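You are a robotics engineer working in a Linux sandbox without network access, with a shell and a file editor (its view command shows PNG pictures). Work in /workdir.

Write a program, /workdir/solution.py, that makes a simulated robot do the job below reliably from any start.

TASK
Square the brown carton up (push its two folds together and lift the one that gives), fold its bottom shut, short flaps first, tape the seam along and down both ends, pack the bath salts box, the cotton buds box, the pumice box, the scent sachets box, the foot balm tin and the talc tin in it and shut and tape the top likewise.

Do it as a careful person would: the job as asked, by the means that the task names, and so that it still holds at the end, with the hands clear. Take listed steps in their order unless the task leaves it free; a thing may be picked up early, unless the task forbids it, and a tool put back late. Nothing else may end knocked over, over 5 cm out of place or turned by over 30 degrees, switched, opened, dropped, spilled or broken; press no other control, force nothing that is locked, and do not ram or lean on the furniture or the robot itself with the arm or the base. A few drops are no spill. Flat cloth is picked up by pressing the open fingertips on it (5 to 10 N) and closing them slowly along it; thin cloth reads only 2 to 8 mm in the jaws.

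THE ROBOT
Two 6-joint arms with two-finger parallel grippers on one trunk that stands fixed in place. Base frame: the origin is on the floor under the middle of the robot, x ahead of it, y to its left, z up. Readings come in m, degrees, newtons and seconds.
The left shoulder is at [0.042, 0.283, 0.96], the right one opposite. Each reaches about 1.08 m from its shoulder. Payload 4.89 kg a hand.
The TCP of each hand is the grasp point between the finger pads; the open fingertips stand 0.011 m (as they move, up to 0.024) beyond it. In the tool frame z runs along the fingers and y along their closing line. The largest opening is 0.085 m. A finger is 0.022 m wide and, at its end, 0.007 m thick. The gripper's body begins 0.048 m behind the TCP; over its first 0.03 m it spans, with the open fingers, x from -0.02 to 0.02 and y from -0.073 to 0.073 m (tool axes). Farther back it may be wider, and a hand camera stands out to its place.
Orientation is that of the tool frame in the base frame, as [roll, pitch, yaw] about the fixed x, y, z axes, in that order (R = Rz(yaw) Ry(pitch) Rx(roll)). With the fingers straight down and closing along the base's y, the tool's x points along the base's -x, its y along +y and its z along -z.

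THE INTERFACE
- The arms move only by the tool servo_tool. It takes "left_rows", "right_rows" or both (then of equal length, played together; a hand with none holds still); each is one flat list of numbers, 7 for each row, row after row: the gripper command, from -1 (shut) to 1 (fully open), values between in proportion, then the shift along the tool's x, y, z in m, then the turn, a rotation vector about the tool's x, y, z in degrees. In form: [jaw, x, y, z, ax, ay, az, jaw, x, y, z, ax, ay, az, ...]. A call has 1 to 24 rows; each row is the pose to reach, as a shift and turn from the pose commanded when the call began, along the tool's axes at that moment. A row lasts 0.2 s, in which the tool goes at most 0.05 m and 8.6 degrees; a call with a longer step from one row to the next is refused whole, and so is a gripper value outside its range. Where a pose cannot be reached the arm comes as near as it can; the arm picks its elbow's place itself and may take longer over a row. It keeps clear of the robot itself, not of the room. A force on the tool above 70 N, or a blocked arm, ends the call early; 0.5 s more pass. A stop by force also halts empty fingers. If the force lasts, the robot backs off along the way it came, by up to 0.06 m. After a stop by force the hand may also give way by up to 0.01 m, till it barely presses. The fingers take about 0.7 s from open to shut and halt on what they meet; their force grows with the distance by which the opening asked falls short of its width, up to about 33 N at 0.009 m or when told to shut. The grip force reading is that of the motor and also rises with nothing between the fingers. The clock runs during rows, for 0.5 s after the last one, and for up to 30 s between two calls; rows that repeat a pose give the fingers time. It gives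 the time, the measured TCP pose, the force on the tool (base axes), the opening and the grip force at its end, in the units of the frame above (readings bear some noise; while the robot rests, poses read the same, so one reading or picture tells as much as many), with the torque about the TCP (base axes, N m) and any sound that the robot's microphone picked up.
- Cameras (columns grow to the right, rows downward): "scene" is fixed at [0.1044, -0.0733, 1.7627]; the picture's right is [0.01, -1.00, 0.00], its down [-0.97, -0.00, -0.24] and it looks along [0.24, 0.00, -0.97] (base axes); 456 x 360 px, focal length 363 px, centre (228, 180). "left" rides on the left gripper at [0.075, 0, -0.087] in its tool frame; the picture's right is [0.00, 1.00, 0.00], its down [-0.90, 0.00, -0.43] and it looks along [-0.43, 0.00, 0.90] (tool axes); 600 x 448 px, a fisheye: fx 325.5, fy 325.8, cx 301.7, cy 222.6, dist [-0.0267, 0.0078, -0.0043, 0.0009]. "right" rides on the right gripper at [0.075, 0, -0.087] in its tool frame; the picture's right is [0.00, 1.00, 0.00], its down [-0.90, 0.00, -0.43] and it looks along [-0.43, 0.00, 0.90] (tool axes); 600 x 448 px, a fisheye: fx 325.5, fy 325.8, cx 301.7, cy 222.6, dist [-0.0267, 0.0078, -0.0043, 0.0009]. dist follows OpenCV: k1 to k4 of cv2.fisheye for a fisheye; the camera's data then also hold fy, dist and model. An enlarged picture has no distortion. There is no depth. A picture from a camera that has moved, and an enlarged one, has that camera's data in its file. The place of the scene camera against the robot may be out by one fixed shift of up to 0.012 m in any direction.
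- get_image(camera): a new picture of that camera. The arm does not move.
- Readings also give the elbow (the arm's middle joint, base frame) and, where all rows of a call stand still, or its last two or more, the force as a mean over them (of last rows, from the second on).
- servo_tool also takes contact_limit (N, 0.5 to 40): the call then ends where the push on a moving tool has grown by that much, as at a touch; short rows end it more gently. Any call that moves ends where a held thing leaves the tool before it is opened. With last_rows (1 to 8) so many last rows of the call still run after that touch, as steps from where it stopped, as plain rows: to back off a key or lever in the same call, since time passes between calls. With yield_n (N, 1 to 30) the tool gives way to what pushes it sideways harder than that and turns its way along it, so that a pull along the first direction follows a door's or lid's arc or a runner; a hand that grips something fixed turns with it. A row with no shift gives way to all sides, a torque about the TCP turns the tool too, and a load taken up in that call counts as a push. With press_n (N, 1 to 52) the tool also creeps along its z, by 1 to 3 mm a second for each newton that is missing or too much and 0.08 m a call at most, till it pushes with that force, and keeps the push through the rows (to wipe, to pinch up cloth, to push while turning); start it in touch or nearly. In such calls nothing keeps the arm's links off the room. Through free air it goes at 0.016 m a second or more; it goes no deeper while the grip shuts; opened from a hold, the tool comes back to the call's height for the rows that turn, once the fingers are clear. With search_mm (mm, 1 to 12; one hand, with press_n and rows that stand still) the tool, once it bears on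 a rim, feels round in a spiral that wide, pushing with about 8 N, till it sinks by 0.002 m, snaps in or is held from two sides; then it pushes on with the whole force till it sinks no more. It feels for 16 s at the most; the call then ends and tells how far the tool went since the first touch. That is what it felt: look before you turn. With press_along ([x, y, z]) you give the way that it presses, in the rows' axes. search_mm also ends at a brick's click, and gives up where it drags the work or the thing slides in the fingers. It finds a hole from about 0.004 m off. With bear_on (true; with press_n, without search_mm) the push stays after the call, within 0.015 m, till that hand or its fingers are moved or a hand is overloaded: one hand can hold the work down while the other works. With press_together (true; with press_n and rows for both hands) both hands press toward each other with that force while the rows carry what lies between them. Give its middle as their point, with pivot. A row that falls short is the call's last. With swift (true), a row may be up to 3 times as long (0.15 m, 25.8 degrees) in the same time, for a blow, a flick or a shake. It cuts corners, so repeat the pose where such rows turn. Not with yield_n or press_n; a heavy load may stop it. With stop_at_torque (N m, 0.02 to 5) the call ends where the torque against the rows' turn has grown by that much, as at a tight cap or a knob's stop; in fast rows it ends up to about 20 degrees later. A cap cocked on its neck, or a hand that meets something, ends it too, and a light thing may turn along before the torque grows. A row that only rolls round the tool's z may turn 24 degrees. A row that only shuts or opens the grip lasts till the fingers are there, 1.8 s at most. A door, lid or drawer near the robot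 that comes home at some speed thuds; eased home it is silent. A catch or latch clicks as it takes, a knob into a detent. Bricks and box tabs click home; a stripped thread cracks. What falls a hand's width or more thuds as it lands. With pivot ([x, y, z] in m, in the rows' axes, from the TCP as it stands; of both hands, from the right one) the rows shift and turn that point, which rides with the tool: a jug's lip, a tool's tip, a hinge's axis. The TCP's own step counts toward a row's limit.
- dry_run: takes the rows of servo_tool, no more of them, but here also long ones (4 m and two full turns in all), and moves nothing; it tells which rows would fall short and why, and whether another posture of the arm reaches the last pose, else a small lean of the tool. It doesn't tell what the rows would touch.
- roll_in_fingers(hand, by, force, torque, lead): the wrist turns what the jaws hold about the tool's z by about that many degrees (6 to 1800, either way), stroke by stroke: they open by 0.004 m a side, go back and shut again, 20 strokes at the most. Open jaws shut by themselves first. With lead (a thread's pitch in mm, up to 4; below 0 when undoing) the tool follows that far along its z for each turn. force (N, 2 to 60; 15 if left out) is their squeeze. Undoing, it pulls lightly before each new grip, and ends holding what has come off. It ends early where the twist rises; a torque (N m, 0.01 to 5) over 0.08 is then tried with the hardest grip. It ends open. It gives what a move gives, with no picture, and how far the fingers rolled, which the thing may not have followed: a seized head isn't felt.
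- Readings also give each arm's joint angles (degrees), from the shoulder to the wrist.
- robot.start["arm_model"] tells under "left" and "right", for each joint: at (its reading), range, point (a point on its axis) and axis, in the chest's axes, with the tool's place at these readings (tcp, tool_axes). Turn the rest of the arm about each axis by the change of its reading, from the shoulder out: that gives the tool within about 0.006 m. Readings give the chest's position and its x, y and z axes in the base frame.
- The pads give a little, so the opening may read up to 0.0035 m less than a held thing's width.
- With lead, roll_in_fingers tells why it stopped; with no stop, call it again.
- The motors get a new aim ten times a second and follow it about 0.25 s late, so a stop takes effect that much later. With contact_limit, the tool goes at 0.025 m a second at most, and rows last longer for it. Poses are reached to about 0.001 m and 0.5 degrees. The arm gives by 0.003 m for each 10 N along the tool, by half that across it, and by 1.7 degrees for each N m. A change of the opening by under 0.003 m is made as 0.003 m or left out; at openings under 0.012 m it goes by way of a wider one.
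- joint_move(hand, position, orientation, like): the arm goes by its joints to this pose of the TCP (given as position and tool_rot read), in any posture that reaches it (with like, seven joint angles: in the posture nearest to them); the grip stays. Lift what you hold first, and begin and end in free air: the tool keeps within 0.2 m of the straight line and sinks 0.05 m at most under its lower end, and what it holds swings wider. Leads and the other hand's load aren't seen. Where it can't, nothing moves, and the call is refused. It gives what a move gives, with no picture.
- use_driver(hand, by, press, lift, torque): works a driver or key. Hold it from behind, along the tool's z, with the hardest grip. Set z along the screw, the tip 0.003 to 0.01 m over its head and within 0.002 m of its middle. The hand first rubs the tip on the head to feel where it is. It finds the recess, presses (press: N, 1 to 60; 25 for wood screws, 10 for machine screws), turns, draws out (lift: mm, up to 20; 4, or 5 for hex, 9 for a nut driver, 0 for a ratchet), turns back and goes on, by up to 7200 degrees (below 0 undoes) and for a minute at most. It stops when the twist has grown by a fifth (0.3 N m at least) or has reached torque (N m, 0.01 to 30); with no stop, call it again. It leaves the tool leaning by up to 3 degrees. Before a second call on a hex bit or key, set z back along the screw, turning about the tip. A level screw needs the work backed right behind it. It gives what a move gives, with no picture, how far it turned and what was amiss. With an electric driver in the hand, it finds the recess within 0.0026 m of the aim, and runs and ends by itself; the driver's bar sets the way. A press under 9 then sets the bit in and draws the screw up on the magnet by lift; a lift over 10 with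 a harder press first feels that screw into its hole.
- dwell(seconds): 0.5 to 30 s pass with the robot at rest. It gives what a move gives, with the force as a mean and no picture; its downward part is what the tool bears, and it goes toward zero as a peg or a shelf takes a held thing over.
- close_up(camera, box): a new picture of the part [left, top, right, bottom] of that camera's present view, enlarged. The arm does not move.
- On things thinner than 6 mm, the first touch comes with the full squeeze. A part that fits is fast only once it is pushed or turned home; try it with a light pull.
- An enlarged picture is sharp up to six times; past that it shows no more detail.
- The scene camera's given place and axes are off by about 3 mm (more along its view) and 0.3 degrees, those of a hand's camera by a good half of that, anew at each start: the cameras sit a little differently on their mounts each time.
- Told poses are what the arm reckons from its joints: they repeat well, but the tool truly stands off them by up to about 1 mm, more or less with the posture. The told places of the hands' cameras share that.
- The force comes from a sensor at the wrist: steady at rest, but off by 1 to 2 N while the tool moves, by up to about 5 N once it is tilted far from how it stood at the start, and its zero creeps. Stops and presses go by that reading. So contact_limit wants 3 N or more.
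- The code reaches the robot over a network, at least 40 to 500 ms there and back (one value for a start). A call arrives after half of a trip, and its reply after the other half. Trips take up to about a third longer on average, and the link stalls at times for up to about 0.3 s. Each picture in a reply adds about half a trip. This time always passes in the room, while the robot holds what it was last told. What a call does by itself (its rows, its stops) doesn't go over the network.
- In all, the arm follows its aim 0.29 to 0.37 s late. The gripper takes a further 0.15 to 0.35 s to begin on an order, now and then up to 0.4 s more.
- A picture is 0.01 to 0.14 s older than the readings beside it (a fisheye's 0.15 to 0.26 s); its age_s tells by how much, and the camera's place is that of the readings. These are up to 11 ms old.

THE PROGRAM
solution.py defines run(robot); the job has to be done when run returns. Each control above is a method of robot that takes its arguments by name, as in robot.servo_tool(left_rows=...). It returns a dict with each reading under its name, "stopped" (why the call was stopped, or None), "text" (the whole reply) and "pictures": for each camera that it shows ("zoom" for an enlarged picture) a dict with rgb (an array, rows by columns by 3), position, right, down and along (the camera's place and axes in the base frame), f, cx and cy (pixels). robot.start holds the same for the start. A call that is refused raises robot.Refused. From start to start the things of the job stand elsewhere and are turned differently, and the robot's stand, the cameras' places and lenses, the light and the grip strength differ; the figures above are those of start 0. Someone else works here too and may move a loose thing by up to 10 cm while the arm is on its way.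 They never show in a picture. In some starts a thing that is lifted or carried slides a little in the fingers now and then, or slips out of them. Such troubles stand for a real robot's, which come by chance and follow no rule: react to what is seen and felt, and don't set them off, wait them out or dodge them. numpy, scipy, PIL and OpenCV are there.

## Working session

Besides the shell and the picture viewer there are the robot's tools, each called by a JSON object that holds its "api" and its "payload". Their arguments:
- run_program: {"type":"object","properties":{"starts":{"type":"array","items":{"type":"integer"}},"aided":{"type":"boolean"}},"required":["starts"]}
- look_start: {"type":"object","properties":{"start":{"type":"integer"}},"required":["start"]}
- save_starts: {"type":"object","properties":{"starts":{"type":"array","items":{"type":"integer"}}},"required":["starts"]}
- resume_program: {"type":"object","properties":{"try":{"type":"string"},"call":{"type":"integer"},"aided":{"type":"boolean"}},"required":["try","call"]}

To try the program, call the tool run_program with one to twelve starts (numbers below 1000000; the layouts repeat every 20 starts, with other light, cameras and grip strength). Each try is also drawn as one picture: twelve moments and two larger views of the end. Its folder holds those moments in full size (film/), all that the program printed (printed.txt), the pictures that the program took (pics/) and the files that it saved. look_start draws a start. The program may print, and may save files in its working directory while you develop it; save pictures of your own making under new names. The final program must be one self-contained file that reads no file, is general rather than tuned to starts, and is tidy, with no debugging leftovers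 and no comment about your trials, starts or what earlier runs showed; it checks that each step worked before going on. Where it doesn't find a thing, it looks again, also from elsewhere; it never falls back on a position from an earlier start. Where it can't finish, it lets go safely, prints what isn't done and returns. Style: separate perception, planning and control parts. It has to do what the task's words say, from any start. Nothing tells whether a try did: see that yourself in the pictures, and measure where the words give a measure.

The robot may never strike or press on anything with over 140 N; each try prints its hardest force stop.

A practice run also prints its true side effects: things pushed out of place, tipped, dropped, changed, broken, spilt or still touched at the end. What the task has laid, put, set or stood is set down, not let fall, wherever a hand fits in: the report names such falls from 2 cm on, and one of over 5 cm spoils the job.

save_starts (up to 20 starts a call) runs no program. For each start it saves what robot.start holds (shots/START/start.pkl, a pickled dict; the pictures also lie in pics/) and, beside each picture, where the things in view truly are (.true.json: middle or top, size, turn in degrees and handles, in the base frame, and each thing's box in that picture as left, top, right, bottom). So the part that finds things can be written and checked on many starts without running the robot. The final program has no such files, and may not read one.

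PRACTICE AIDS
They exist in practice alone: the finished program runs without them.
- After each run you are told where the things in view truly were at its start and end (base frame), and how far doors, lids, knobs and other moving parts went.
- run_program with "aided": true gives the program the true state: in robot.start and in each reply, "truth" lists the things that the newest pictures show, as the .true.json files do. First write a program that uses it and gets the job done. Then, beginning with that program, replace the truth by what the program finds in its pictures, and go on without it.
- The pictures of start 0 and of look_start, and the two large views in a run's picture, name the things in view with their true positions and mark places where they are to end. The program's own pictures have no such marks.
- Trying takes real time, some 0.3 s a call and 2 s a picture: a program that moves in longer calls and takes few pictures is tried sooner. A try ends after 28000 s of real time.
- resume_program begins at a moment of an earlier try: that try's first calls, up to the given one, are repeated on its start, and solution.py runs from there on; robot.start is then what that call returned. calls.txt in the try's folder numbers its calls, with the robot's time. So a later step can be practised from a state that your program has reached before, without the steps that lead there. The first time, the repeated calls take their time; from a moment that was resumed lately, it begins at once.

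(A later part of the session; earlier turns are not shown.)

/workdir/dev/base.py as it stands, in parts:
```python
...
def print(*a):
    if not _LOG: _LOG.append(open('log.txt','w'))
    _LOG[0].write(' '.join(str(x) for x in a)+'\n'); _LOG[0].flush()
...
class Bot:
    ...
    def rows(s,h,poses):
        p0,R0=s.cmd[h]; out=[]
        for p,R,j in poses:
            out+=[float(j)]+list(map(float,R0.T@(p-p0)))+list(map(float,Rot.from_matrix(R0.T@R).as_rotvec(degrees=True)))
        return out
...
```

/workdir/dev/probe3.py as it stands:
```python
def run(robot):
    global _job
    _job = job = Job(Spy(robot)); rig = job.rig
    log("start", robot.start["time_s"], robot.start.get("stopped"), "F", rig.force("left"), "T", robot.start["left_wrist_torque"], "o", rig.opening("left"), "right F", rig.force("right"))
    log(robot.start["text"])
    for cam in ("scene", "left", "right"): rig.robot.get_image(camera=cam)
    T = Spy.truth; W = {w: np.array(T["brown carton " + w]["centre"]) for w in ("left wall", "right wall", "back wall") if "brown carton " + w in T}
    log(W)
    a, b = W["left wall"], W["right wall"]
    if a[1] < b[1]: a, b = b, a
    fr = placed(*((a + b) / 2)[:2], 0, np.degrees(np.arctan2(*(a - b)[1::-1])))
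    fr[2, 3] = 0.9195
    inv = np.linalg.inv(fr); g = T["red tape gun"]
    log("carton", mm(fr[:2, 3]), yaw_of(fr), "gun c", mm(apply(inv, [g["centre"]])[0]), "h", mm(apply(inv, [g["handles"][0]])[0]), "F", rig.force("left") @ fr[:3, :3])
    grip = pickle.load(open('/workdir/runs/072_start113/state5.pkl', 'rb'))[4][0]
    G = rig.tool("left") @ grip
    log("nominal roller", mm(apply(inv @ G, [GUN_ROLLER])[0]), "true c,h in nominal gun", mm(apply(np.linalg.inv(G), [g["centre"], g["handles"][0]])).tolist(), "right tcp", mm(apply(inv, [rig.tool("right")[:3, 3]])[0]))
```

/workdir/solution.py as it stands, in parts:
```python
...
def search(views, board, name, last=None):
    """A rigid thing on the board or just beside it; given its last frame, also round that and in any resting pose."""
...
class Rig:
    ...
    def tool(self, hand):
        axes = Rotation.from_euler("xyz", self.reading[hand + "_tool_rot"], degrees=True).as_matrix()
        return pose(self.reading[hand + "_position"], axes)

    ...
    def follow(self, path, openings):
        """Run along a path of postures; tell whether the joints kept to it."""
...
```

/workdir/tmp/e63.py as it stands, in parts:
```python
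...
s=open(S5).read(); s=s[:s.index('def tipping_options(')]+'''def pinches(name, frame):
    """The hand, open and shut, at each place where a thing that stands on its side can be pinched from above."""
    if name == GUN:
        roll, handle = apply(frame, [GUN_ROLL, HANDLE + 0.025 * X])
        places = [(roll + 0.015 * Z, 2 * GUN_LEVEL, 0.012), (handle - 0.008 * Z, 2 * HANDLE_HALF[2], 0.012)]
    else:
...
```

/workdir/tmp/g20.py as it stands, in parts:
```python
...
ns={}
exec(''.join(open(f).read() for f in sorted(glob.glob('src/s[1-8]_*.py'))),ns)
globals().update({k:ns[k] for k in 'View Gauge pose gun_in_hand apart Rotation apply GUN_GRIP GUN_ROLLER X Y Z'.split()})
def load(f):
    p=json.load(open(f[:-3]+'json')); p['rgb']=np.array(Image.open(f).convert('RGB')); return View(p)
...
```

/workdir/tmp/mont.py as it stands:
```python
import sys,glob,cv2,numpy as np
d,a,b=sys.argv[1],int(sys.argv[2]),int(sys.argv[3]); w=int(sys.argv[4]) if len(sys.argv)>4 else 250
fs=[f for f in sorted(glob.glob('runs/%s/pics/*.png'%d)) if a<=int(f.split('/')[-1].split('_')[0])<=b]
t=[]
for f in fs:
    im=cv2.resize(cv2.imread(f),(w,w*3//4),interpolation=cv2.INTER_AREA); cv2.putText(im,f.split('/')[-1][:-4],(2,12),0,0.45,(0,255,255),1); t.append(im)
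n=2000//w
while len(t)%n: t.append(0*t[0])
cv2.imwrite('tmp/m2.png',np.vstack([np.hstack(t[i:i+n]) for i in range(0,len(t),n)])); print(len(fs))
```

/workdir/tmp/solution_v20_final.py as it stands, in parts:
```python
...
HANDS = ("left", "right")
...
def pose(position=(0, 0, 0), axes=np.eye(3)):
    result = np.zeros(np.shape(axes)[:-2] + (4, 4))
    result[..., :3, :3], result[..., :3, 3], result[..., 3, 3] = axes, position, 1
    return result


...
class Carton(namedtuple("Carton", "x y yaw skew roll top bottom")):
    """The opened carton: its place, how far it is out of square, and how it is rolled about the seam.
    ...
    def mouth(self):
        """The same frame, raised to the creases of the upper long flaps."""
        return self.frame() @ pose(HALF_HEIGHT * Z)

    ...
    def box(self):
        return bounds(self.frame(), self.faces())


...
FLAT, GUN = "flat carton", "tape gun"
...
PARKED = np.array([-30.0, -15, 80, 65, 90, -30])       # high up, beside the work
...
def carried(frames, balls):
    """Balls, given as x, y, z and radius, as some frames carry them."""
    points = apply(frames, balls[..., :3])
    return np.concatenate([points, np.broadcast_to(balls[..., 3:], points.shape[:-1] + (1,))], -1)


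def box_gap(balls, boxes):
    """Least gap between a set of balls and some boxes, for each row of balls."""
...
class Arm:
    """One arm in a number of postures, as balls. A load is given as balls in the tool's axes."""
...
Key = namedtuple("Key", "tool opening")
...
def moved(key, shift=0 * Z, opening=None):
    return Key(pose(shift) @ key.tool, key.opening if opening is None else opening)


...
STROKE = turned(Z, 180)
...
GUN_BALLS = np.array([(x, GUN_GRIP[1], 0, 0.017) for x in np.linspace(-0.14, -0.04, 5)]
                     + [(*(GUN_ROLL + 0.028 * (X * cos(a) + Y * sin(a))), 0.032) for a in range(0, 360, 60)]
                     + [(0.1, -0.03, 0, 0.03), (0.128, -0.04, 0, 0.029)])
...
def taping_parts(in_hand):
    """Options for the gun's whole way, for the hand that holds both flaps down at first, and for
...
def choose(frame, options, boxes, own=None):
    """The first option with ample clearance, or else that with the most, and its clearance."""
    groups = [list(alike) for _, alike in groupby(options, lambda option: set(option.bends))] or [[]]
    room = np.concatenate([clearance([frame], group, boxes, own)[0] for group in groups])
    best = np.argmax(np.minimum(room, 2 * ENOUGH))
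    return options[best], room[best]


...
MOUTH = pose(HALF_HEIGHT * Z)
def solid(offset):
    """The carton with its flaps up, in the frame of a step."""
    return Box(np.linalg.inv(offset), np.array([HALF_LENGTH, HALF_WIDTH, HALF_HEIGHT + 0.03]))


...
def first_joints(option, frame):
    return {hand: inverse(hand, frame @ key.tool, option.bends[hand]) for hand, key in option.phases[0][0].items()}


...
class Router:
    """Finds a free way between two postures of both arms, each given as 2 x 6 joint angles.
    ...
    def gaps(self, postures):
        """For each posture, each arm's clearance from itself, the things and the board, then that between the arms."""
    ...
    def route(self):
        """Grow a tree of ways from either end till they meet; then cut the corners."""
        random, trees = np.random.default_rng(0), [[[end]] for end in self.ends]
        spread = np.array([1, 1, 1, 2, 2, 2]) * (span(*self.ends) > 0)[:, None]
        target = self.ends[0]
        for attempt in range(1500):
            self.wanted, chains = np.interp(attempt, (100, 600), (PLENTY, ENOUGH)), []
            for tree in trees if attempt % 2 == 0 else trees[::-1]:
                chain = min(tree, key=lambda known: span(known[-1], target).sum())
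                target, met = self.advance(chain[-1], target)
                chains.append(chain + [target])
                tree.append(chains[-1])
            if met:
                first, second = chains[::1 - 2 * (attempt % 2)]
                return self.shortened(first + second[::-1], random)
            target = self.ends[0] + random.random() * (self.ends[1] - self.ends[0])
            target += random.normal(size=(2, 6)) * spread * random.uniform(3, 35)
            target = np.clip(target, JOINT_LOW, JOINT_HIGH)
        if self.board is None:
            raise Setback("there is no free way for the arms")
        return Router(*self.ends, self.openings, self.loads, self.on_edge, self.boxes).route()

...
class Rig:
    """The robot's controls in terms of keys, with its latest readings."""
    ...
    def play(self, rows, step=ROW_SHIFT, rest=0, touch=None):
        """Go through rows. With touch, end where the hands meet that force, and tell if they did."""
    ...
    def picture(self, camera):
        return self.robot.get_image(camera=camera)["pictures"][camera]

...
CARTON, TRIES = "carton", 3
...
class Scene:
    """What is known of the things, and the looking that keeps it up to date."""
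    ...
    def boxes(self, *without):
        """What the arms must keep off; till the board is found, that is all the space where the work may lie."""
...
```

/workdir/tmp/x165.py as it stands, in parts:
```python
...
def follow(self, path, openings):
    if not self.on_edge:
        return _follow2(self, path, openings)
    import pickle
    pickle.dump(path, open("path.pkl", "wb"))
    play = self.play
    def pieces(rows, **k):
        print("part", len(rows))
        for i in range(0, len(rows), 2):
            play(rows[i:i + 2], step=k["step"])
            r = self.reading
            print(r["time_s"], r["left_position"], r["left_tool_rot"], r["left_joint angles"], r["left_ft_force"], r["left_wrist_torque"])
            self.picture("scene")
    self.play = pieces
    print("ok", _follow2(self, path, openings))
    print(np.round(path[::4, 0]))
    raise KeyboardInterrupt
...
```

View /workdir/tmp/m2.png

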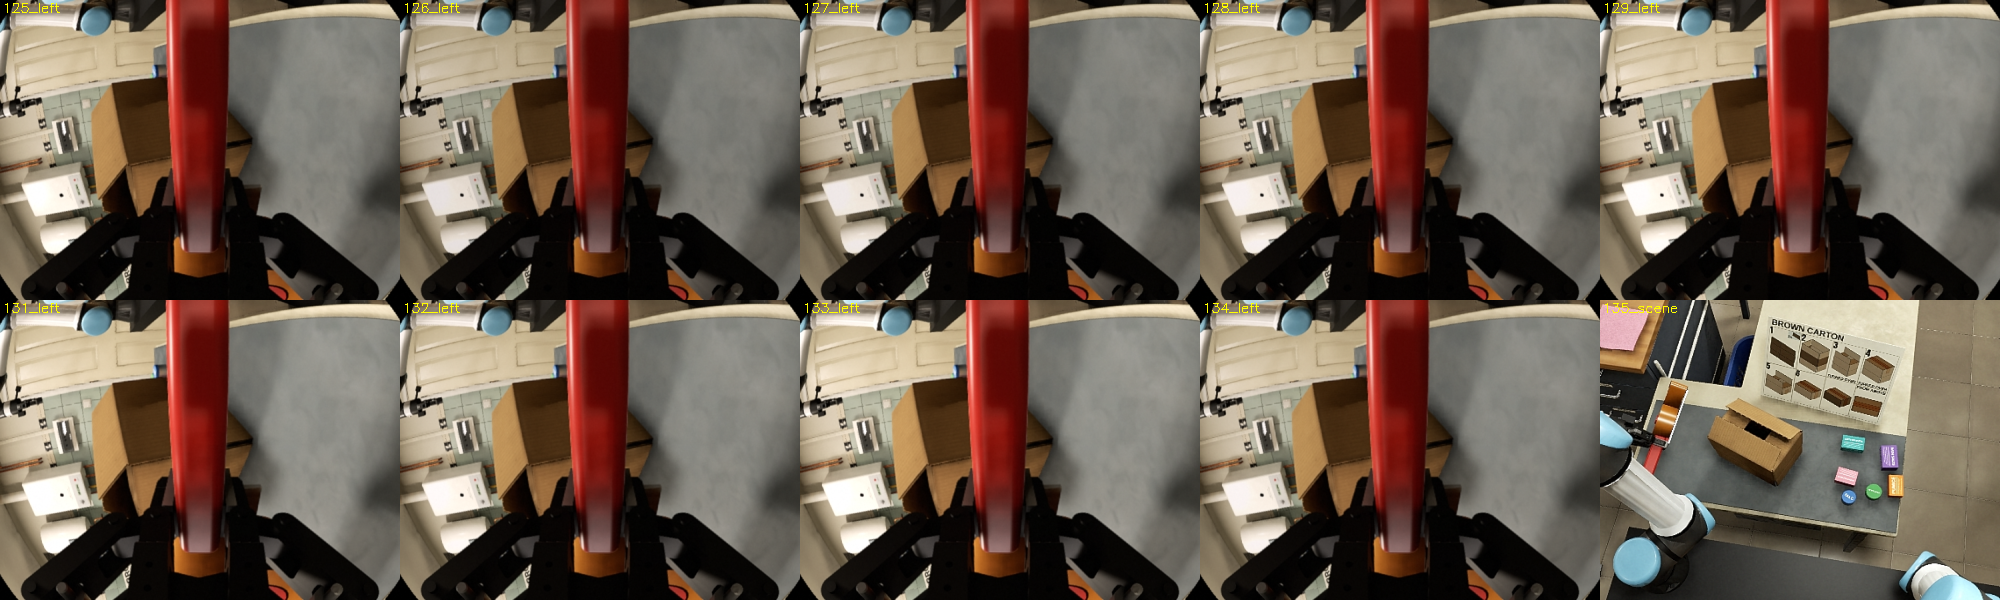

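```bash
cd /workdir && grep -n -A3 "gauge" runs/092_start165/log.txt | cut -c1-160 | tail -6; python3 - <<'E'
src=open('tmp/solution_v20_final.py').read()
src+='''
def run(robot):
    import time
    rig = Rig(robot)
    rig.aim["left"] = Key(rig.aim["left"].tool, 0.0)
    rig.loads["left"] = GUN_BALLS
    time.sleep(7.5)
    for shift in [0.1 * Z, 0.1 * Z, 0.1 * Z + 0.05 * X, -0.1 * Y, -0.1 * Y, -0.1 * Y, -0.1 * Y, -0.1 * Y]:
        try:
            rig.play([{"left": moved(rig.aim["left"], shift)}])
        except Setback as e:
            print("setback", e)
        r = rig.reading
        print(r["time_s"], r["left_position"], r["left_ft_force"], r["left_wrist_torque"], r["left_opening"], r["left_grasp_force"])
        rig.picture("left")
    rig.picture("scene")
'''
open('solution.py','w').write(src)
E
```

```text
106:139 351 gauge du -0.0 dw -0.0 
107-140 355 tape/take_gun l z832 e0.7 F[ 7.1  4.7 -4.4] T[-2.9  6.6 -8.3] o22.1 g34
108-141 356 tape/take_gun l z902 e0.5 F[ 6.5  4.5 -4.2] T[-2.8  6.4 -7.3] o22.1 g34
109:142 356 gauge du -0.0 dw -0.0 
110-184 392   route ok crossing ['left'] [ 0.2  0.5  0.3  1.1 -0.1 -0.7  0.2 -0.  -0.3 -0.2  0.4 -0. ]
```

{"api": "resume_program", "payload": {"try": "089_start165", "call": 98}}

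```text
start 165: the program ran to its end; ended at 266 s after 17 calls; force stops 0; side effects: tape gun is still touched; picture: runs/094_start165/film.png
truly, at the start (base frame, m): brown carton middle [0.444, 0.254, 0.75], turned -90.0 degrees; bath salts box middle [0.525, -0.189, 0.766], turned -170.0 degrees; brown carton inside top [0.4, 0.255, 0.826], turned -90.0 degrees; cotton buds box middle [0.557, -0.069, 0.764], turned -90.0 degrees; pumice box middle [0.43, -0.219, 0.762], turned 6.0 degrees; scent sachets box middle [0.437, -0.064, 0.763], turned 82.0 degrees; foot balm tin middle [0.399, -0.153, 0.763], turned 80.0 degrees; talc tin middle [0.367, -0.079, 0.767], turned -113.0 degrees; brown carton right top flap middle [0.528, 0.069, 0.752], turned to -0.0 degrees (shut 90.0, open 0.0); carton leaflet middle [0.771, 0.047, 0.873], turned -97.0 degrees; brown carton back top flap middle [0.532, 0.104, 0.759], turned to 0.0 degrees (shut 90.0, open 0.0); brown carton right wall middle [0.443, 0.069, 0.752], turned to 2.0 degrees (shut 90.0, open 0.0); brown carton back wall middle [0.443, 0.105, 0.759], turned to 178.0 degrees (shut 90.0, open 0.0); red tape gun middle [0.458, 0.516, 0.777], turned -2.0 degrees; brown carton right bottom flap middle [0.358, 0.07, 0.752], turned to -0.0 degrees (shut 90.0, open 0.0); brown carton left top flap middle [0.53, 0.289, 0.756], turned to 0.0 degrees (shut 90.0, open 0.0)
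truly, at the end (base frame, m): brown carton middle [0.41, 0.254, 0.874], turned -111.0 degrees; bath salts box middle [0.525, -0.189, 0.766], turned -170.0 degrees; brown carton inside top [0.482, 0.226, 0.919], turned -111.0 degrees; cotton buds box middle [0.557, -0.07, 0.764], turned -90.0 degrees; pumice box middle [0.43, -0.219, 0.762], turned 6.0 degrees; scent sachets box middle [0.437, -0.064, 0.763], turned 82.0 degrees; foot balm tin middle [0.399, -0.153, 0.763], turned 80.0 degrees; talc tin middle [0.367, -0.079, 0.767], turned -113.0 degrees; red tape gun middle [0.509, 0.007, 1.186], turned -2.0 degrees; brown carton right bottom flap middle [0.456, 0.154, 0.922], turned to 88.6 degrees (shut 90.0, open 0.0); brown carton back bottom flap middle [0.525, 0.204, 0.95], turned to 49.3 degrees (shut 90.0, open 0.0); brown carton right wall middle [0.441, 0.119, 0.874], turned to 87.8 degrees (shut 90.0, open 0.0); brown carton front bottom flap middle [0.438, 0.243, 0.95], turned to 50.0 degrees (shut 90.0, open 0.0); brown carton back wall middle [0.552, 0.193, 0.874], turned to 92.2 degrees (shut 90.0, open 0.0); brown carton left bottom flap middle [0.506, 0.293, 0.922], turned to 88.6 degrees (shut 90.0, open 0.0); brown carton right top flap middle [0.441, 0.119, 0.79], turned to -0.0 degrees (shut 90.0, open 0.0)
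truly, parts that move: brown carton right top flap turns from 90 (shut) to 0 (open) degrees: -0 at the start, -0 to -0 on the way, -0 at the end; brown carton back top flap turns from 90 (shut) to 0 (open) degrees: 0 at the start, 0 to 0 on the way, 0 at the end; brown carton right wall turns from 90 (shut) to 0 (open) degrees: 2 at the start, 2 to 87.8 on the way, 87.8 at the end; brown carton back wall turns from 90 (shut) to 0 (open) degrees: 178 at the start, 92.2 to 178 on the way, 92.2 at the end; brown carton right bottom flap turns from 90 (shut) to 0 (open) degrees: -0 at the start, -0 to 88.6 on the way, 88.6 at the end; brown carton left top flap turns from 90 (shut) to 0 (open) degrees: 0 at the start, 0 to 0 on the way, 0 at the end; brown carton left wall turns from 90 (shut) to 0 (open) degrees: 87.8 at the start, 87.8 to 87.8 on the way, 87.8 at the end; brown carton left bottom flap turns from 90 (shut) to 0 (open) degrees: 88.6 at the start, 88.6 to 88.6 on the way, 88.6 at the end
255.8 [0.4135, 0.5007, 1.0014] [7.1, 4.2, -4.8] [-0.32, 0.67, -0.83] 0.0221 33.2
257.2 [0.4133, 0.5009, 1.101] [6.7, 4.0, -4.4] [-0.25, 0.64, -0.78] 0.0221 34.1
258.5 [0.4636, 0.5008, 1.2018] [6.4, 4.3, -4.6] [-0.3, 0.61, -0.74] 0.0221 33.5
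260.1 [0.4637, 0.4008, 1.2015] [6.9, 4.9, -3.8] [-0.25, 0.68, -0.82] 0.0221 33.9
261.4 [0.4634, 0.3011, 1.2018] [6.7, 5.2, -4.5] [-0.34, 0.67, -0.77] 0.0221 33.4
262.8 [0.4637, 0.2011, 1.2017] [7.0, 4.6, -3.7] [-0.22, 0.67, -0.81] 0.0221 33.4
264.2 [0.4635, 0.1008, 1.2019] [7.1, 4.6, -3.7] [-0.2, 0.65, -0.83] 0.0221 33.6
265.6 [0.4639, 0.0006, 1.2019] [6.5, 5.1, -3.5] [-0.21, 0.63, -0.76] 0.0221 34.1
```

```bash
cd /workdir && cp tmp/solution_v20_final.py solution.py && python3 tmp/mont.py 094_start165 0 400 330
```

```text
10
```

View /workdir/tmp/m2.png

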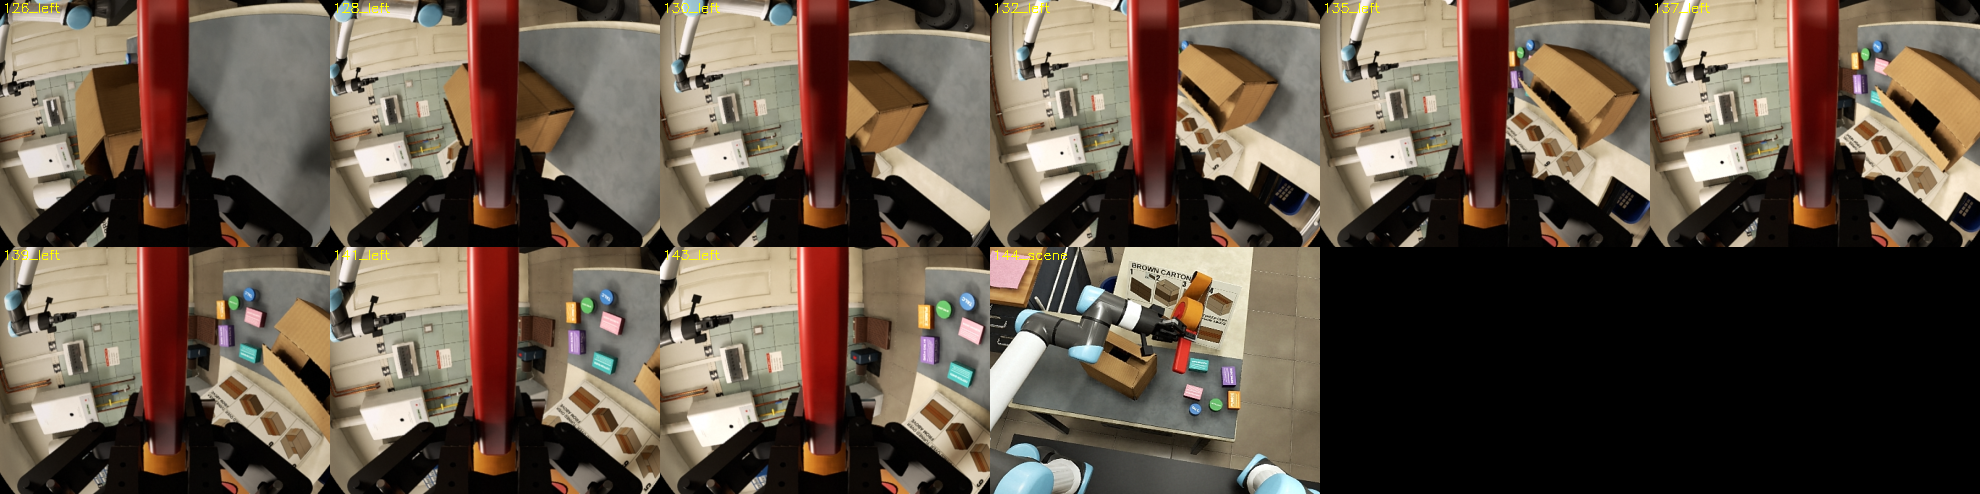

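```bash
cd /workdir && grep -n "PLENTY\|ENOUGH" solution.py | head -30; sed -n 1737,1762p solution.py; sed -n '/^_attempt/,$p' dev/wrap.py; grep -n -A14 "    def box(self" solution.py
```

```text
1215:PLENTY, ENOUGH = 0.025, 0.008      # clearances
1245:    room, joints, openings = np.full(len(frames) * len(options), PLENTY), {}, {}
1273:    best = np.argmax(np.minimum(room, 2 * ENOUGH))
1294:    room = np.minimum(box_gap(bodies, step.boxes + step.spaces), PLENTY)
1316:    return np.maximum(room, 0) + np.clip(room, 0, ENOUGH) + ENOUGH * (room > 0)
1333:    score, room = np.where(arrival > 0, score, -np.inf), np.where(arrival > 0, PLENTY, -PLENTY)
1339:    hopes = score + 4 * np.minimum(arrival - 1.5 * ENOUGH, 0)
1344:            worth = score[index] + 4 * min(room - 1.5 * ENOUGH, *ball_gap(way, SHOULDER_CAPS), 0)
1365:    worth = np.minimum(room, ENOUGH + 0.004) - 0.02 * np.linalg.norm(shifts, axis=-1) - 0.2 * over.sum(-1)
1393:    rooms = [min(ENOUGH, *(choose(place, gun_options(grip, place), boxes)[1] for place in places)) for grip in grips]
1441:    cost = np.nan_to_num(span(angles, joints)) + 100 * np.maximum(PLENTY - room, 0)
1461:        self.at_ends, self.wanted = self.gaps(self.ends), PLENTY
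1468:            gaps[0] = np.minimum(gaps[0], PLENTY + 0.3 * (cos(GUN_TIP - 3) - np.abs(arms[0].tools[:, 2, 2])))
1499:            self.wanted, chains = np.interp(attempt, (100, 600), (PLENTY, ENOUGH)), []
1991:            if min(box_gap(balls, self.scene.boxes()), level_room(balls)) < ENOUGH:
2130:        if room < ENOUGH:
2152:            roomy = choose(flat, [option], scene.boxes(FLAT))[1] >= ENOUGH
class Scene:
    """What is known of the things, and the looking that keeps it up to date."""

    def __init__(self, rig):
        self.rig, self.board, self.carton = rig, None, None
        self.doubts = []        # the states in which the carton was before moves whose outcome is not yet seen
        self.frames = {}        # of the rigid things that lie on the board
        self.places = {}        # where they lay at first
        self.casts = {}         # of the cameras' colours
        self.camera_error = 0 * Z       # of the scene camera's place

    def boxes(self, *without):
        """What the arms must keep off; till the board is found, that is all the space where the work may lie."""
        if self.board is None:
            return [Box(pose((0.8, 0, BOARD_Z)), np.array([0.6, 1.0, 0.28]))]
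        boxes = [box for name, frame in self.frames.items() if name not in without for box in rigid_boxes(name, frame)]
        if self.carton and CARTON not in without:
            boxes += [carton.box() for carton in (self.carton, *self.doubts)]
        return behind(self.board, self.places.values()) + boxes

    def nearer_hand(self, frame):
        return "left" if (np.linalg.inv(self.board) @ frame)[1, 3] > 0 else "right"

    def expect(self, carton):
        self.carton, self.doubts = carton, self.doubts + [self.carton]

_attempt = Job.attempt
def attempt(self, step, n=[-1]):
    n[0] += 1; sc = self.scene
    _, FIRST, STATE = min(STATES, key=lambda s: abs(s[0] - self.rig.robot.start["time_s"]))
    if n[0] < FIRST: return None
    if n[0] == FIRST and STATE:
        sc.board, sc.frames, c, _, g, self.packed, Spy.calls = pickle.loads(base64.b64decode(STATE))
        sc.camera_error = g[1] * np.ones(3) * (np.ndim(g[1]) > 0)
        sc.carton = Carton(*c) if c else None; sc.places = dict(sc.frames)
        self.gun_grip = g[0]; self.homes = g[2] if isinstance(g[2], dict) else {} if g[2] is None else {GUN: g[2]}
        if len(g) > 3: sc.places = g[3]
        if sc.carton: sc.locate_carton()
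    if self.gun_grip is not None: pickle.dump((sc.board, sc.frames, tuple(sc.carton) if sc.carton else None, None, (self.gun_grip, sc.camera_error, self.homes, sc.places), self.packed, Spy.calls), open("state%d.pkl" % n[0], "wb"))
    log("=== STEP", n[0])
    if n[0] > LAST: raise SystemExit
    return _attempt(self, step)
Job.attempt = attempt
def run(robot):
    global _job
    _job = Job(Spy(robot))
    try: _job.run()
    except SystemExit: log("halted")
    except Exception: log(traceback.format_exc()); raise
def _spy_roller(name):
    inner = getattr(Roller, name)
    def _w(self, *a):
        try: return inner(self, *a)
        finally: log("  ROLLER", name, "offset", mm(self.offset))
    setattr(Roller, name, _w)
for _n in ("land", "press", "refit"): _spy_roller(_n)
193:    def box(self):
194-        return bounds(self.frame(), self.faces())
195-
196-
197-def bounds(frame, faces):
198-    """The least box along the axes of a frame that holds some faces."""
199-    points = apply(np.linalg.inv(frame), faces.reshape(-1, 3))
200-    return Box(frame @ pose((points.max(0) + points.min(0)) / 2), np.ptp(points, axis=0) / 2)
201-
202-
203-def prism(middle, half, height, sides=4):
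204-    """The faces of an upright block, or with more sides of a drum, that stands on middle."""
205-    angles = (np.arange(sides) + 0.5) * 360 / sides
206-    ring = np.column_stack([cos(angles) * half[0], sin(angles) * half[1], 0 * angles]) / cos(180 / sides)
207-    following, up = np.roll(ring, 1, 0), height * Z
```

```bash
cd /workdir && cat > tmp/r165.py <<'E'
import sys,pickle,time,numpy as np,glob
src=''.join(open(f).read() for f in sorted(glob.glob('src/s[1-8]_*.py')))
src=src.replace("np.random.default_rng(0), [[[end]]","np.random.default_rng(SEED), [[[end]]")
exec(src)
np.set_printoptions(precision=1,suppress=True,linewidth=200)
d='runs/092_start165/'
path=pickle.load(open(d+'path.pkl','rb'))
board,frames,c,_,g,packed,_=pickle.load(open(d+'state5.pkl','rb'))
sc=Scene(None); sc.board,sc.frames,sc.carton,sc.places=board,frames,Carton(*c),g[3]
del sc.frames[GUN]
loads={'left':carried(g[0],GUN_BALLS),'right':None}; op={'left':0.022,'right':0.082}
def report(p,r):
    G=r.gaps(p); a=Arm('left',p[:,0],0.022,loads['left'])
    return 'n %d min gaps %s carton %.1f tilt %.1f'%(len(p),G.min(0)*1e3,box_gap(a.balls,[sc.carton.box()]).min()*1e3,np.degrees(np.arcsin(np.abs(a.tools[:,2,2]).max())))
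r=Router(path[0],path[-1],op,loads,True,sc.boxes(),board); print(r.at_ends*1e3); print(report(path,r))
for SEED in range(8):
    t=time.process_time(); r=Router(path[0],path[-1],op,loads,True,sc.boxes(),board); p=r.route()
    print(SEED,'%.1fs wanted %.1f'%(time.process_time()-t,r.wanted*1e3),report(p,r))
E
OMP_NUM_THREADS=1 python3 tmp/r165.py
```

```text
[[ 38.2 110.3  39.3 102.9 245.1 144.  480.7]
 [ 41.8  30.   33.8 100.9  22.9 144.   75.6]]
n 94 min gaps [ 38.2  17.1  16.8 100.9  22.9 144.   54.9] carton 17.1 tilt 25.2
0 7.0s wanted 20.1 n 95 min gaps [ 38.2  21.3  24.   95.   22.9 144.   75.6] carton 21.3 tilt 25.2
1 6.4s wanted 21.8 n 150 min gaps [ 24.   24.3  23.4  87.   22.9 144.   56.3] carton 24.3 tilt 26.2
2 6.0s wanted 22.1 n 109 min gaps [ 38.2  23.7  33.8 100.9  22.9 144.   22.8] carton 23.7 tilt 25.2
3 11.0s wanted 14.8 n 102 min gaps [ 33.3  18.8  15.  100.9  22.9 144.   75.6] carton 18.8 tilt 26.2
4 10.9s wanted 15.9 n 105 min gaps [ 30.5  16.5  16.9 100.9  22.9 144.   75.6] carton 16.5 tilt 26.8
5 11.0s wanted 16.2 n 103 min gaps [ 36.1  17.6  16.6 100.9  22.9 144.   75.6] carton 17.6 tilt 25.6
6 8.8s wanted 18.6 n 122 min gaps [ 38.2  30.   27.4 100.9  22.9 144.   48.7] carton 30.0 tilt 25.2
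7 16.3s wanted 11.8 n 115 min gaps [ 38.2  19.1  12.8  99.6  22.9 144.   75.6] carton 19.1 tilt 25.2
```

```bash
cd /workdir && nproc && cat > tmp/r165b.py <<'E'
import sys,pickle,time,numpy as np,glob
from multiprocessing import Pool
exec(open('tmp/solution_v20_final.py').read())
np.set_printoptions(precision=1,suppress=True,linewidth=200)
d='runs/092_start165/'
path=pickle.load(open(d+'path.pkl','rb'))
board,frames,c,_,g,packed,_=pickle.load(open(d+'state5.pkl','rb'))
del frames[GUN]
loads={'left':carried(g[0],GUN_BALLS),'right':None}; op={'left':0.022,'right':0.082}
seen=np.array([[10.6, 6.9, 112.4, 43.6, -17.0, -74.7],[-3.9, 10.7, 65.9, 87.0, 63.8, -74.0]])
def one(k):
    rn=np.random.default_rng(k)
    sc=Scene(None); sc.board,sc.frames,sc.places=board@pose(np.append(rn.normal(size=2)*0.001,0)),frames,g[3]
    sc.carton=Carton(*c)._replace(x=0.4815+rn.normal()*0.0015,y=0.2235+rn.normal()*0.0015,yaw=-111+rn.normal()*0.8)
    frame=sc.carton.mouth()@STROKE
    _,holders,_=taping_parts(g[0]); h,_=choose(frame,holders,sc.boxes(CARTON),solid(MOUTH))
    goals={**dict.fromkeys(HANDS,PARKED),**first_joints(h,frame)}
    start=np.array([[-56.0,16.9,117.6,73.3,62.0,-75.4],path[0,1]])
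    t=time.process_time(); r=Router(start,np.array([goals[x] for x in HANDS]),op,loads,True,sc.boxes(),sc.board); p=r.route()
    e=np.abs(p-seen).max((1,2)); a=Arm('left',p[:,0],0.022,loads['left'])
    print(k,'%.1fs wanted %.1f n %d match %.1f at %d carton %.1f'%(time.process_time()-t,r.wanted*1e3,len(p),e.min(),e.argmin(),box_gap(a.balls,[sc.carton.box()]).min()*1e3),flush=True)
    return e.min(),p
if __name__=='__main__':
    print(c)
    with Pool() as P: res=P.map(one,range(40))
    pickle.dump(sorted(res,key=lambda x:x[0]),open('tmp/r165.pkl','wb'))
E
OMP_NUM_THREADS=1 timeout 500 python3 tmp/r165b.py | sort -k8 -n | head -12
```

```text
2
(np.float64(0.4814376891186828), np.float64(0.22559824832918757), np.float64(-111.71974744119507), 0, -180, (0, 0), (85, 48))
25 6.8s wanted 20.1 n 99 match 0.7 at 56 carton 20.2
4 6.7s wanted 20.1 n 98 match 3.6 at 57 carton 20.3
33 6.9s wanted 20.1 n 99 match 3.8 at 57 carton 20.6
38 6.9s wanted 20.1 n 99 match 3.8 at 58 carton 20.8
10 6.8s wanted 20.1 n 99 match 3.9 at 58 carton 21.0
11 6.8s wanted 20.1 n 99 match 3.9 at 58 carton 20.5
7 6.9s wanted 20.1 n 99 match 3.9 at 58 carton 20.9
21 6.8s wanted 20.1 n 99 match 4.0 at 58 carton 21.2
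3 6.8s wanted 20.1 n 106 match 4.2 at 63 carton 24.5
39 6.8s wanted 20.1 n 99 match 4.2 at 57 carton 20.3
34 11.8s wanted 13.6 n 109 match 12.4 at 61 carton 18.4
```

```bash
cd /workdir && cat > tmp/mk165.py <<'E'
import pickle,sys,glob,numpy as np
p=pickle.load(open('tmp/r165.pkl','rb'))[0][1]
src=''.join(open(f).read() for f in sorted(glob.glob('src/s[1-8]_*.py')))
src+='''
PATH = np.array(%r)
CUTS = %s
def run(robot):
    import time
    rig = Rig(robot)
    rig.aim["left"] = Key(rig.aim["left"].tool, 0.0)
    rig.loads["left"], rig.on_edge = GUN_BALLS, True
    time.sleep(7.5)
    play = rig.play
    def pieces(rows, **k):
        for row in rows: print(np.round(row["left"].tool[:3, 3], 3), np.round(Rotation.from_matrix(row["left"].tool[:3, :3]).as_euler("xyz", degrees=True)))
        for a, b in zip([0] + CUTS, CUTS + [99]):
            try: play(rows[a:b], step=k["step"])
            except Setback as e: print("setback", e)
            r = rig.reading
            print(b, r["time_s"], r["left_position"], r["left_ft_force"], r["left_wrist_torque"], r["left_opening"], r["left_joint angles"])
            rig.picture("left"); rig.picture("scene")
        raise KeyboardInterrupt
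    rig.play = pieces
    try: rig.follow(PATH, {"left": 0.0, "right": 0.082})
    except KeyboardInterrupt: pass
''' % (np.round(p,3).tolist(), sys.argv[1])
open('solution.py','w').write(src)
E
python3 tmp/mk165.py "[]"
```

```text
(no output)
```

{"api": "resume_program", "payload": {"try": "089_start165", "call": 98}}

```text
start 165: the program ran to its end; ended at 259 s after 3 calls; force stops 0; side effects: tape gun is still touched; picture: runs/095_start165/film.png
truly, at the start (base frame, m): brown carton middle [0.444, 0.254, 0.75], turned -90.0 degrees; bath salts box middle [0.525, -0.189, 0.766], turned -170.0 degrees; brown carton inside top [0.4, 0.255, 0.826], turned -90.0 degrees; cotton buds box middle [0.557, -0.069, 0.764], turned -90.0 degrees; pumice box middle [0.43, -0.219, 0.762], turned 6.0 degrees; scent sachets box middle [0.437, -0.064, 0.763], turned 82.0 degrees; foot balm tin middle [0.399, -0.153, 0.763], turned 80.0 degrees; talc tin middle [0.367, -0.079, 0.767], turned -113.0 degrees; brown carton right top flap middle [0.528, 0.069, 0.752], turned to -0.0 degrees (shut 90.0, open 0.0); carton leaflet middle [0.771, 0.047, 0.873], turned -97.0 degrees; brown carton back top flap middle [0.532, 0.104, 0.759], turned to 0.0 degrees (shut 90.0, open 0.0); brown carton right wall middle [0.443, 0.069, 0.752], turned to 2.0 degrees (shut 90.0, open 0.0); brown carton back wall middle [0.443, 0.105, 0.759], turned to 178.0 degrees (shut 90.0, open 0.0); red tape gun middle [0.458, 0.516, 0.777], turned -2.0 degrees; brown carton right bottom flap middle [0.358, 0.07, 0.752], turned to -0.0 degrees (shut 90.0, open 0.0); brown carton left top flap middle [0.53, 0.289, 0.756], turned to 0.0 degrees (shut 90.0, open 0.0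)
truly, at the end (base frame, m): brown carton middle [0.41, 0.254, 0.874], turned -111.0 degrees; bath salts box middle [0.525, -0.189, 0.766], turned -170.0 degrees; cotton buds box middle [0.557, -0.07, 0.764], turned -90.0 degrees; pumice box middle [0.43, -0.219, 0.762], turned 6.0 degrees; scent sachets box middle [0.437, -0.064, 0.763], turned 82.0 degrees; foot balm tin middle [0.399, -0.153, 0.763], turned 80.0 degrees; talc tin middle [0.367, -0.079, 0.767], turned -113.0 degrees; red tape gun middle [0.511, -0.019, 1.097], turned 8.0 degrees; brown carton right bottom flap middle [0.456, 0.154, 0.922], turned to 88.6 degrees (shut 90.0, open 0.0); brown carton right wall middle [0.441, 0.119, 0.874], turned to 87.8 degrees (shut 90.0, open 0.0); brown carton back bottom flap middle [0.525, 0.204, 0.95], turned to 49.3 degrees (shut 90.0, open 0.0); brown carton front bottom flap middle [0.438, 0.243, 0.95], turned to 50.0 degrees (shut 90.0, open 0.0); brown carton back wall middle [0.552, 0.193, 0.874], turned to 92.2 degrees (shut 90.0, open 0.0); brown carton right top flap middle [0.441, 0.119, 0.79], turned to -0.0 degrees (shut 90.0, open 0.0); brown carton back top flap middle [0.552, 0.193, 0.786], turned to -0.5 degrees (shut 90.0, open 0.0); carton leaflet middle [0.771, 0.047, 0.873], turned -97.0 degrees
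truly, parts that move: brown carton right top flap turns from 90 (shut) to 0 (open) degrees: -0 at the start, -0 to -0 on the way, -0 at the end; brown carton back top flap turns from 90 (shut) to 0 (open) degrees: 0 at the start, -0.5 to 0 on the way, -0.5 at the end; brown carton right wall turns from 90 (shut) to 0 (open) degrees: 2 at the start, 2 to 87.8 on the way, 87.8 at the end; brown carton back wall turns from 90 (shut) to 0 (open) degrees: 178 at the start, 92.2 to 178 on the way, 92.2 at the end; brown carton right bottom flap turns from 90 (shut) to 0 (open) degrees: -0 at the start, -0 to 88.6 on the way, 88.6 at the end; brown carton left top flap turns from 90 (shut) to 0 (open) degrees: 0 at the start, 0 to 0 on the way, 0 at the end; brown carton left wall turns from 90 (shut) to 0 (open) degrees: 87.8 at the start, 87.8 to 87.8 on the way, 87.8 at the end; brown carton left bottom flap turns from 90 (shut) to 0 (open) degrees: 88.6 at the start, 88.6 to 88.6 on the way, 88.6 at the end
[0.424 0.48  0.925] [-113.    3.  174.]
[0.434 0.458 0.95 ] [-110.    6.  171.]
[0.442 0.435 0.976] [-108.    9.  169.]
[0.448 0.411 1.002] [-106.   12.  166.]
[0.452 0.387 1.028] [-104.   15.  164.]
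[0.455 0.361 1.055] [-102.   18.  163.]
[0.444 0.333 1.076] [-101.   20.  158.]
[0.424 0.306 1.093] [-101.   23.  151.]
[0.426 0.272 1.098] [-101.   23.  152.]
[0.437 0.234 1.098] [-100.   21.  155.]
[0.446 0.196 1.098] [-98.  19. 159.]
[0.453 0.16  1.1  ] [-97.  17. 162.]
[0.458 0.125 1.102] [-96.  15. 166.]
[0.46  0.091 1.105] [-94.  13. 169.]
[0.461 0.059 1.108] [-92.  11. 172.]
[0.459 0.029 1.112] [-91.   8. 175.]
[0.459 0.002 1.114] [-89.   5. 179.]
[ 0.463 -0.011  1.114] [ -87.    3. -178.]
[ 0.467 -0.024  1.113] [ -86.    0. -176.]
99 259.0 [0.4686, -0.0235, 1.1152] [8.9, 7.1, -4.2] [0.1, 0.16, -1.28] 0.0221 [9.7, 6.4, 0.0, 112.0, 43.7, -14.6, -75.3]
```

```bash
cd /workdir && cp tmp/solution_v20_final.py solution.py; sed -n 535,595p solution.py; cat tmp/gp.py tmp/g20.py; python3 tmp/gp.py; python3 tmp/g20.py 089_start165; grep -n "^GUN_GRIP\|^HANDLE\|GUN_ROLLER =\|GUN_ROLL,\|GUN_ROLL =\|^MOVED\|HANDLE_WIDTH" solution.py | head -12; sed -n 1969,2005p solution.py
```

```text
class Gauge:
    """Tells from the left hand's pictures of its handle how the held gun has slid since the first of them."""

    PLACES = np.array([-0.045, -0.06, -0.075, -0.09])      # where the handle's width is read, from the grip
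    TOP = GUN_GRIP + 0.013 * Z     # below the rounding of its edges

    def __init__(self, view, gun):
        self.gun = np.linalg.inv(pose(view.origin, view.axes)) @ gun
        self.first = self.readings(view, 0.025, 0.02)

    def colours(self, view, points):
        return np.moveaxis(view.colours(apply(pose(view.origin, view.axes) @ self.gun, self.TOP + points)), -1, 0)

    def border(self, view, start, across, steps, inside, weights=1.0):
        """How far from start a measure of colour drops most."""
        lines = start + steps[:, None] * across + np.linspace(-0.007, 0.007, 15)[:, None, None] * np.cross(Z, across)
        signal = inside(*self.colours(view, lines))
        drop = np.maximum(np.nan_to_num(signal[:, :-16] - signal[:, 16:]), 0).mean(0) * weights
        return np.average(steps[8:-8], weights=np.maximum(drop, 1e-3) ** 6)

    def readings(self, view, likely, spread):
        """Where the handle seems to end, and how near to the camera it seems at some places."""
        along, across = np.arange(0.008, 0.04, 0.00005), np.arange(0.006, 0.016, 0.00005)
        end = self.border(view, 0 * X, X, along, lambda r, g, b: 0.8 * np.log(b + 6) - np.log(g + 6),
                          1 / (1 + ((along[8:-8] - likely) / spread) ** 2))
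        widths = [sum(self.border(view, x * X, side, across, lambda r, g, b: np.maximum(r - 1.15 * g, 0))
                      for side in (Y, -Y)) for x in self.PLACES]
        return np.append(end, np.log(widths) * (np.linalg.inv(self.gun)[2, 3] - 0.008))

    def swing(self, view):
        """By about how many degrees the handle has swung toward the camera, from how wide it seems."""
        places = np.outer(self.PLACES, X)
        red, green, _ = self.colours(view, places[:, None] + np.outer(np.arange(-0.04, 0.04, 0.0002), Y))
        unlit = np.isnan(red) & (np.isnan(red).mean() > 0.4)       # as it is right before the camera
        widths = 0.0002 * ((red > 1.8 * green + 3) | unlit).sum(-1, keepdims=True)
        camera = np.linalg.inv(self.gun)[:3, 3] - self.TOP
        along, _, rise = (camera + (places - camera) / np.maximum(widths / HANDLE_WIDTH, 1)).T
        return np.degrees(np.median(np.arctan2(rise, -along)))

    def slide(self, view):
        """The likeliest slide and turn of the gun between the pads."""
        swing = self.swing(view)
        if swing > 12:      # beyond the range of the readings
            return pose(GUN_GRIP) @ turned(Y, swing) @ pose(-GUN_GRIP)
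        strip = np.arange(-0.02, -0.09, -0.001)[:, None] * X + np.outer((-0.005, 0, 0.005), Y)[:, None]
        red, green, _ = self.colours(view, strip)
        gone = 0.001 * (red < 1.3 * green + 3).all(0).sum()
        if gone > 0.008:
            return pose((0.02 + gone) * X)
        change = self.readings(view, self.first[0], 0.007) - self.first
        effects = np.vstack([(1, 1.3, 0.03), [(0, 1, place) for place in self.PLACES], np.eye(3)])
        spreads = np.array([0.001] + [0.002] * len(self.PLACES) + [max(0.0015, abs(change[0]) - 0.003), 0.0015, 0.08])
        spreads[1:-3] += np.maximum(np.abs(change[1:] - np.median(change[1:])) - 0.005, 0)     # a stray width
        along, rise, slope = np.linalg.lstsq(effects / spreads[:, None], np.append(change, (0, 0, 0)) / spreads,
                                             rcond=None)[0]
        slope *= slope ** 2 / (slope ** 2 + 0.04 ** 2)      # a slight turn is mostly a trick of the light
        return pose(GUN_GRIP + (along, 0, rise)) @ turned(Y, -np.degrees(slope)) @ pose(-GUN_GRIP)


import glob,json,numpy as np
from PIL import Image
fs=[]
for f in sorted(glob.glob('runs/*/pics/*_left.png')):
    a=np.array(Image.open(f).convert('RGB')).astype(float)
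    b=a[200:330,300:335]
    if (b[...,0]>1.4*b[...,1]+3).mean()>0.3: fs.append(f)
json.dump(fs,open('tmp/gpics.json','w'))
import pickle, glob, json, os, sys, numpy as np
from PIL import Image
ns={}
exec(''.join(open(f).read() for f in sorted(glob.glob('src/s[1-8]_*.py'))),ns)
globals().update({k:ns[k] for k in 'View Gauge pose gun_in_hand apart Rotation apply GUN_GRIP GUN_ROLLER X Y Z'.split()})
def load(f):
    p=json.load(open(f[:-3]+'json')); p['rgb']=np.array(Image.open(f).convert('RGB')); return View(p)
red=set(json.load(open('tmp/gpics.json')))
ax=Rotation.from_matrix(np.column_stack([(0,1,0),(-0.903,0,-0.43),(-0.43,0,0.903)])).as_matrix()
cam=pose(np.array([0.075,0,-0.087]),ax)
def series(pat):
  for d in sorted(glob.glob('runs/%s/pics'%pat)):
    g=None
    for f in sorted(glob.glob(d+'/*_left.png')):
        if f not in red: g=None; continue
        v=load(f); tool=pose(v.origin,v.axes)@np.linalg.inv(cam); first=False
        if tool[2,3]<0.795:
            tilt=np.degrees(np.arccos(-tool[2,2])); lean=min((0,8,14,17,20),key=lambda l:abs(l-tilt))
            g=Gauge(v,tool@gun_in_hand(lean)); first=True
        elif tool[2,2]<-0.5: g=None
        if g: yield f,g,v,first
if __name__=='__main__':
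  for f,g,v,first in series(sys.argv[1]):
    r=g.readings(v,g.first[0],0.007); h=np.linalg.inv(g.gun)[2,3]-0.008; s=g.slide(v)
    print(f[5:],'F' if first else ' ',round(r[0]*1e3,1),np.round(np.exp(r[1:]/h)*1e3,1),'du %.1f dw %.1f'%((apply(s,[GUN_GRIP])-GUN_GRIP)[0,0]*1e3,(apply(s,[GUN_ROLLER])-GUN_ROLLER)[0,2]*1e3))
089_start165/pics/119_left.png F 24.0 [20.8 20.8 20.8 20.8] du -0.0 dw -0.0
089_start165/pics/122_left.png   23.7 [20.6 20.8 20.3 20.6] du -0.1 dw -0.2
089_start165/pics/126_left.png   21.1 [21.9 23.4 21.9 23.2] du 59.0 dw 0.0
089_start165/pics/130_left.png   26.0 [15.6 21.8 16.3 19.2] du 52.0 dw 0.0
089_start165/pics/139_left.png   29.3 [20.6 21.5 25.4 18.1] du 69.0 dw 0.0
089_start165/pics/145_left.png   30.9 [20.7 21.9 22.  17.7] du 68.0 dw 0.0
120:GUN_GRIP = np.array([-0.042, -0.0165, 0.0])
121:GUN_ROLL, ROLL_RADIUS = np.array([0.036, 0.011, 0.0]), 0.052
125:HANDLE, HANDLE_HALF = np.array([-0.0895, GUN_GRIP[1], 0.0]), np.array([0.063, 0.0105, 0.017])
126:HANDLE_WIDTH = 0.022    # as the jaws read it
218:HANDLE_FACES = prism(HANDLE - HANDLE_HALF[2] * Z, HANDLE_HALF, 2 * HANDLE_HALF[2])
573:        along, _, rise = (camera + (places - camera) / np.maximum(widths / HANDLE_WIDTH, 1)).T
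1184:        roll, *handle = apply(frame, [GUN_ROLL, HANDLE + 0.025 * X, HANDLE - 0.02 * X])
1706:        return self.rig.opening("left") > HANDLE_WIDTH + by
1733:MOVED = 0.014   # shift from which a thing counts as moved
2337:        if abs(rig.opening("left") - HANDLE_WIDTH) > 0.003 or self.gauge.slide(view)[0, 3] > MOVED:
    def attempt(self, step):
        """Do a step, getting clear and looking anew after each setback. Gives the last trouble, if it failed."""
        trouble = None
        for _ in range(2 * TRIES):
            try:
                self.empty_hands()
                if trouble and self.scene.places:
                    self.scene.take_stock(self.fallen)
                if self.fallen:
                    self.set_right(self.fallen)
                return step()
            except (Setback, ValueError, self.rig.robot.Refused) as setback:
                trouble = str(setback)
                self.get_clear()
        return trouble

    def get_clear(self):
        """Take the hands off the work: first the one that holds something, while the other may keep the carton down."""
        rig = self.rig
        rig.settle(*HANDS)
        for hand in sorted(HANDS, key=lambda hand: rig.loads[hand] is None) * 3:
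            balls = rig.arm(hand).balls[:, FROM_ELBOW]
            if min(box_gap(balls, self.scene.boxes()), level_room(balls)) < ENOUGH:
                shift = 0.08 * Z if rig.loads[hand] is not None else 0.05 * (Z - rig.tool(hand)[:3, 2])
                with suppress(Setback, rig.robot.Refused):
                    rig.back_off(hand, shift * rig.free_share(hand, shift))

    def empty_hands(self):
        """Put back what a hand holds; if it has slipped out, expect it under the hand."""
        held = self.held
        if held and self.rig.holds(held.hand):
            held.put_back()
        elif held:
            self.fallen = held.name
            self.scene.frames[held.name] = pose((*self.rig.tool(held.hand)[:2, 3], BOARD_Z)) @ RIGID[held.name].rests[0]
            self.let_go(MOST_OPEN)
```

```bash
cd /workdir && sed -n 1700,1713p solution.py; grep -n "^TRIES\|pried(" solution.py; cat tmp/ed.py; python3 - <<'E'
import glob,re,numpy as np
# opening of the left hand on first logged move after travel with the gun
v=[]
for f in sorted(glob.glob('runs/0[5-9]*/log.txt')):
    L=open(f).read().split('\n')
    for i,l in enumerate(L):
        if 'put_gun_down l' in l and 'put_gun_down l' not in L[i-1]:
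            m=re.search(r' o([\d.]+) g',l); v.append((float(m[1]),f[5:18]))
print(len(v),sorted(v)[-12:],np.median([x[0] for x in v]))
E
```

```text
            self.free = self.rig.force("left")
            if (self.free - nearer) @ self.frame[:3, :3] @ way < 0.8 and not self.pried():
                break
        self.offset = self.offset + 0.006 * way

    def pried(self, by=0.0007):
        return self.rig.opening("left") > HANDLE_WIDTH + by

    def refit(self):
        """On the seam, whose height is known: take what is felt beyond that for a slide of the gun in the fingers."""
        slide = self.offset[2] - np.clip(self.offset[2], 0, 0.004)
        self.in_hand = self.in_hand @ pose(slide * X)
        self.offset = self.offset + slide * (cos(START_SLOPE) * X - Z)

1689:        if self.pried(0.003):
1701:            if (self.free - nearer) @ self.frame[:3, :3] @ way < 0.8 and not self.pried():
1705:    def pried(self, by=0.0007):
1721:                if -2 < missing < 1.2 + self.pried():
def sub(p,a,b,n=1):
    s=open(p).read(); assert s.count(a)>=1,(p,a); open(p,'w').write(s.replace(a,b) if n==0 else s.replace(a,b,n))
def cut(p,a,b,new):
    s=open(p).read(); i=s.index(a); j=s.index(b,i); open(p,'w').write(s[:i]+new+s[j:])
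S1,S2,S3,S4,S5,S6,S7,S8=['/workdir/src/'+f for f in 's1_geom.py s2_things.py s3_see.py s4_arm.py s5_moves.py s6_plan.py s7_rig.py s8_job.py'.split()]
139 [(22.1, '081_start140/'), (22.1, '082_start132/'), (22.1, '083_start132/'), (22.1, '084_start132/'), (22.1, '085_start132/'), (22.1, '085_start132/'), (22.1, '085_start132/'), (22.1, '086_start132/'), (22.1, '086_start132/'), (22.1, '088_start146/'), (22.3, '085_start132/'), (23.7, '055_start73/l')] 22.0
```

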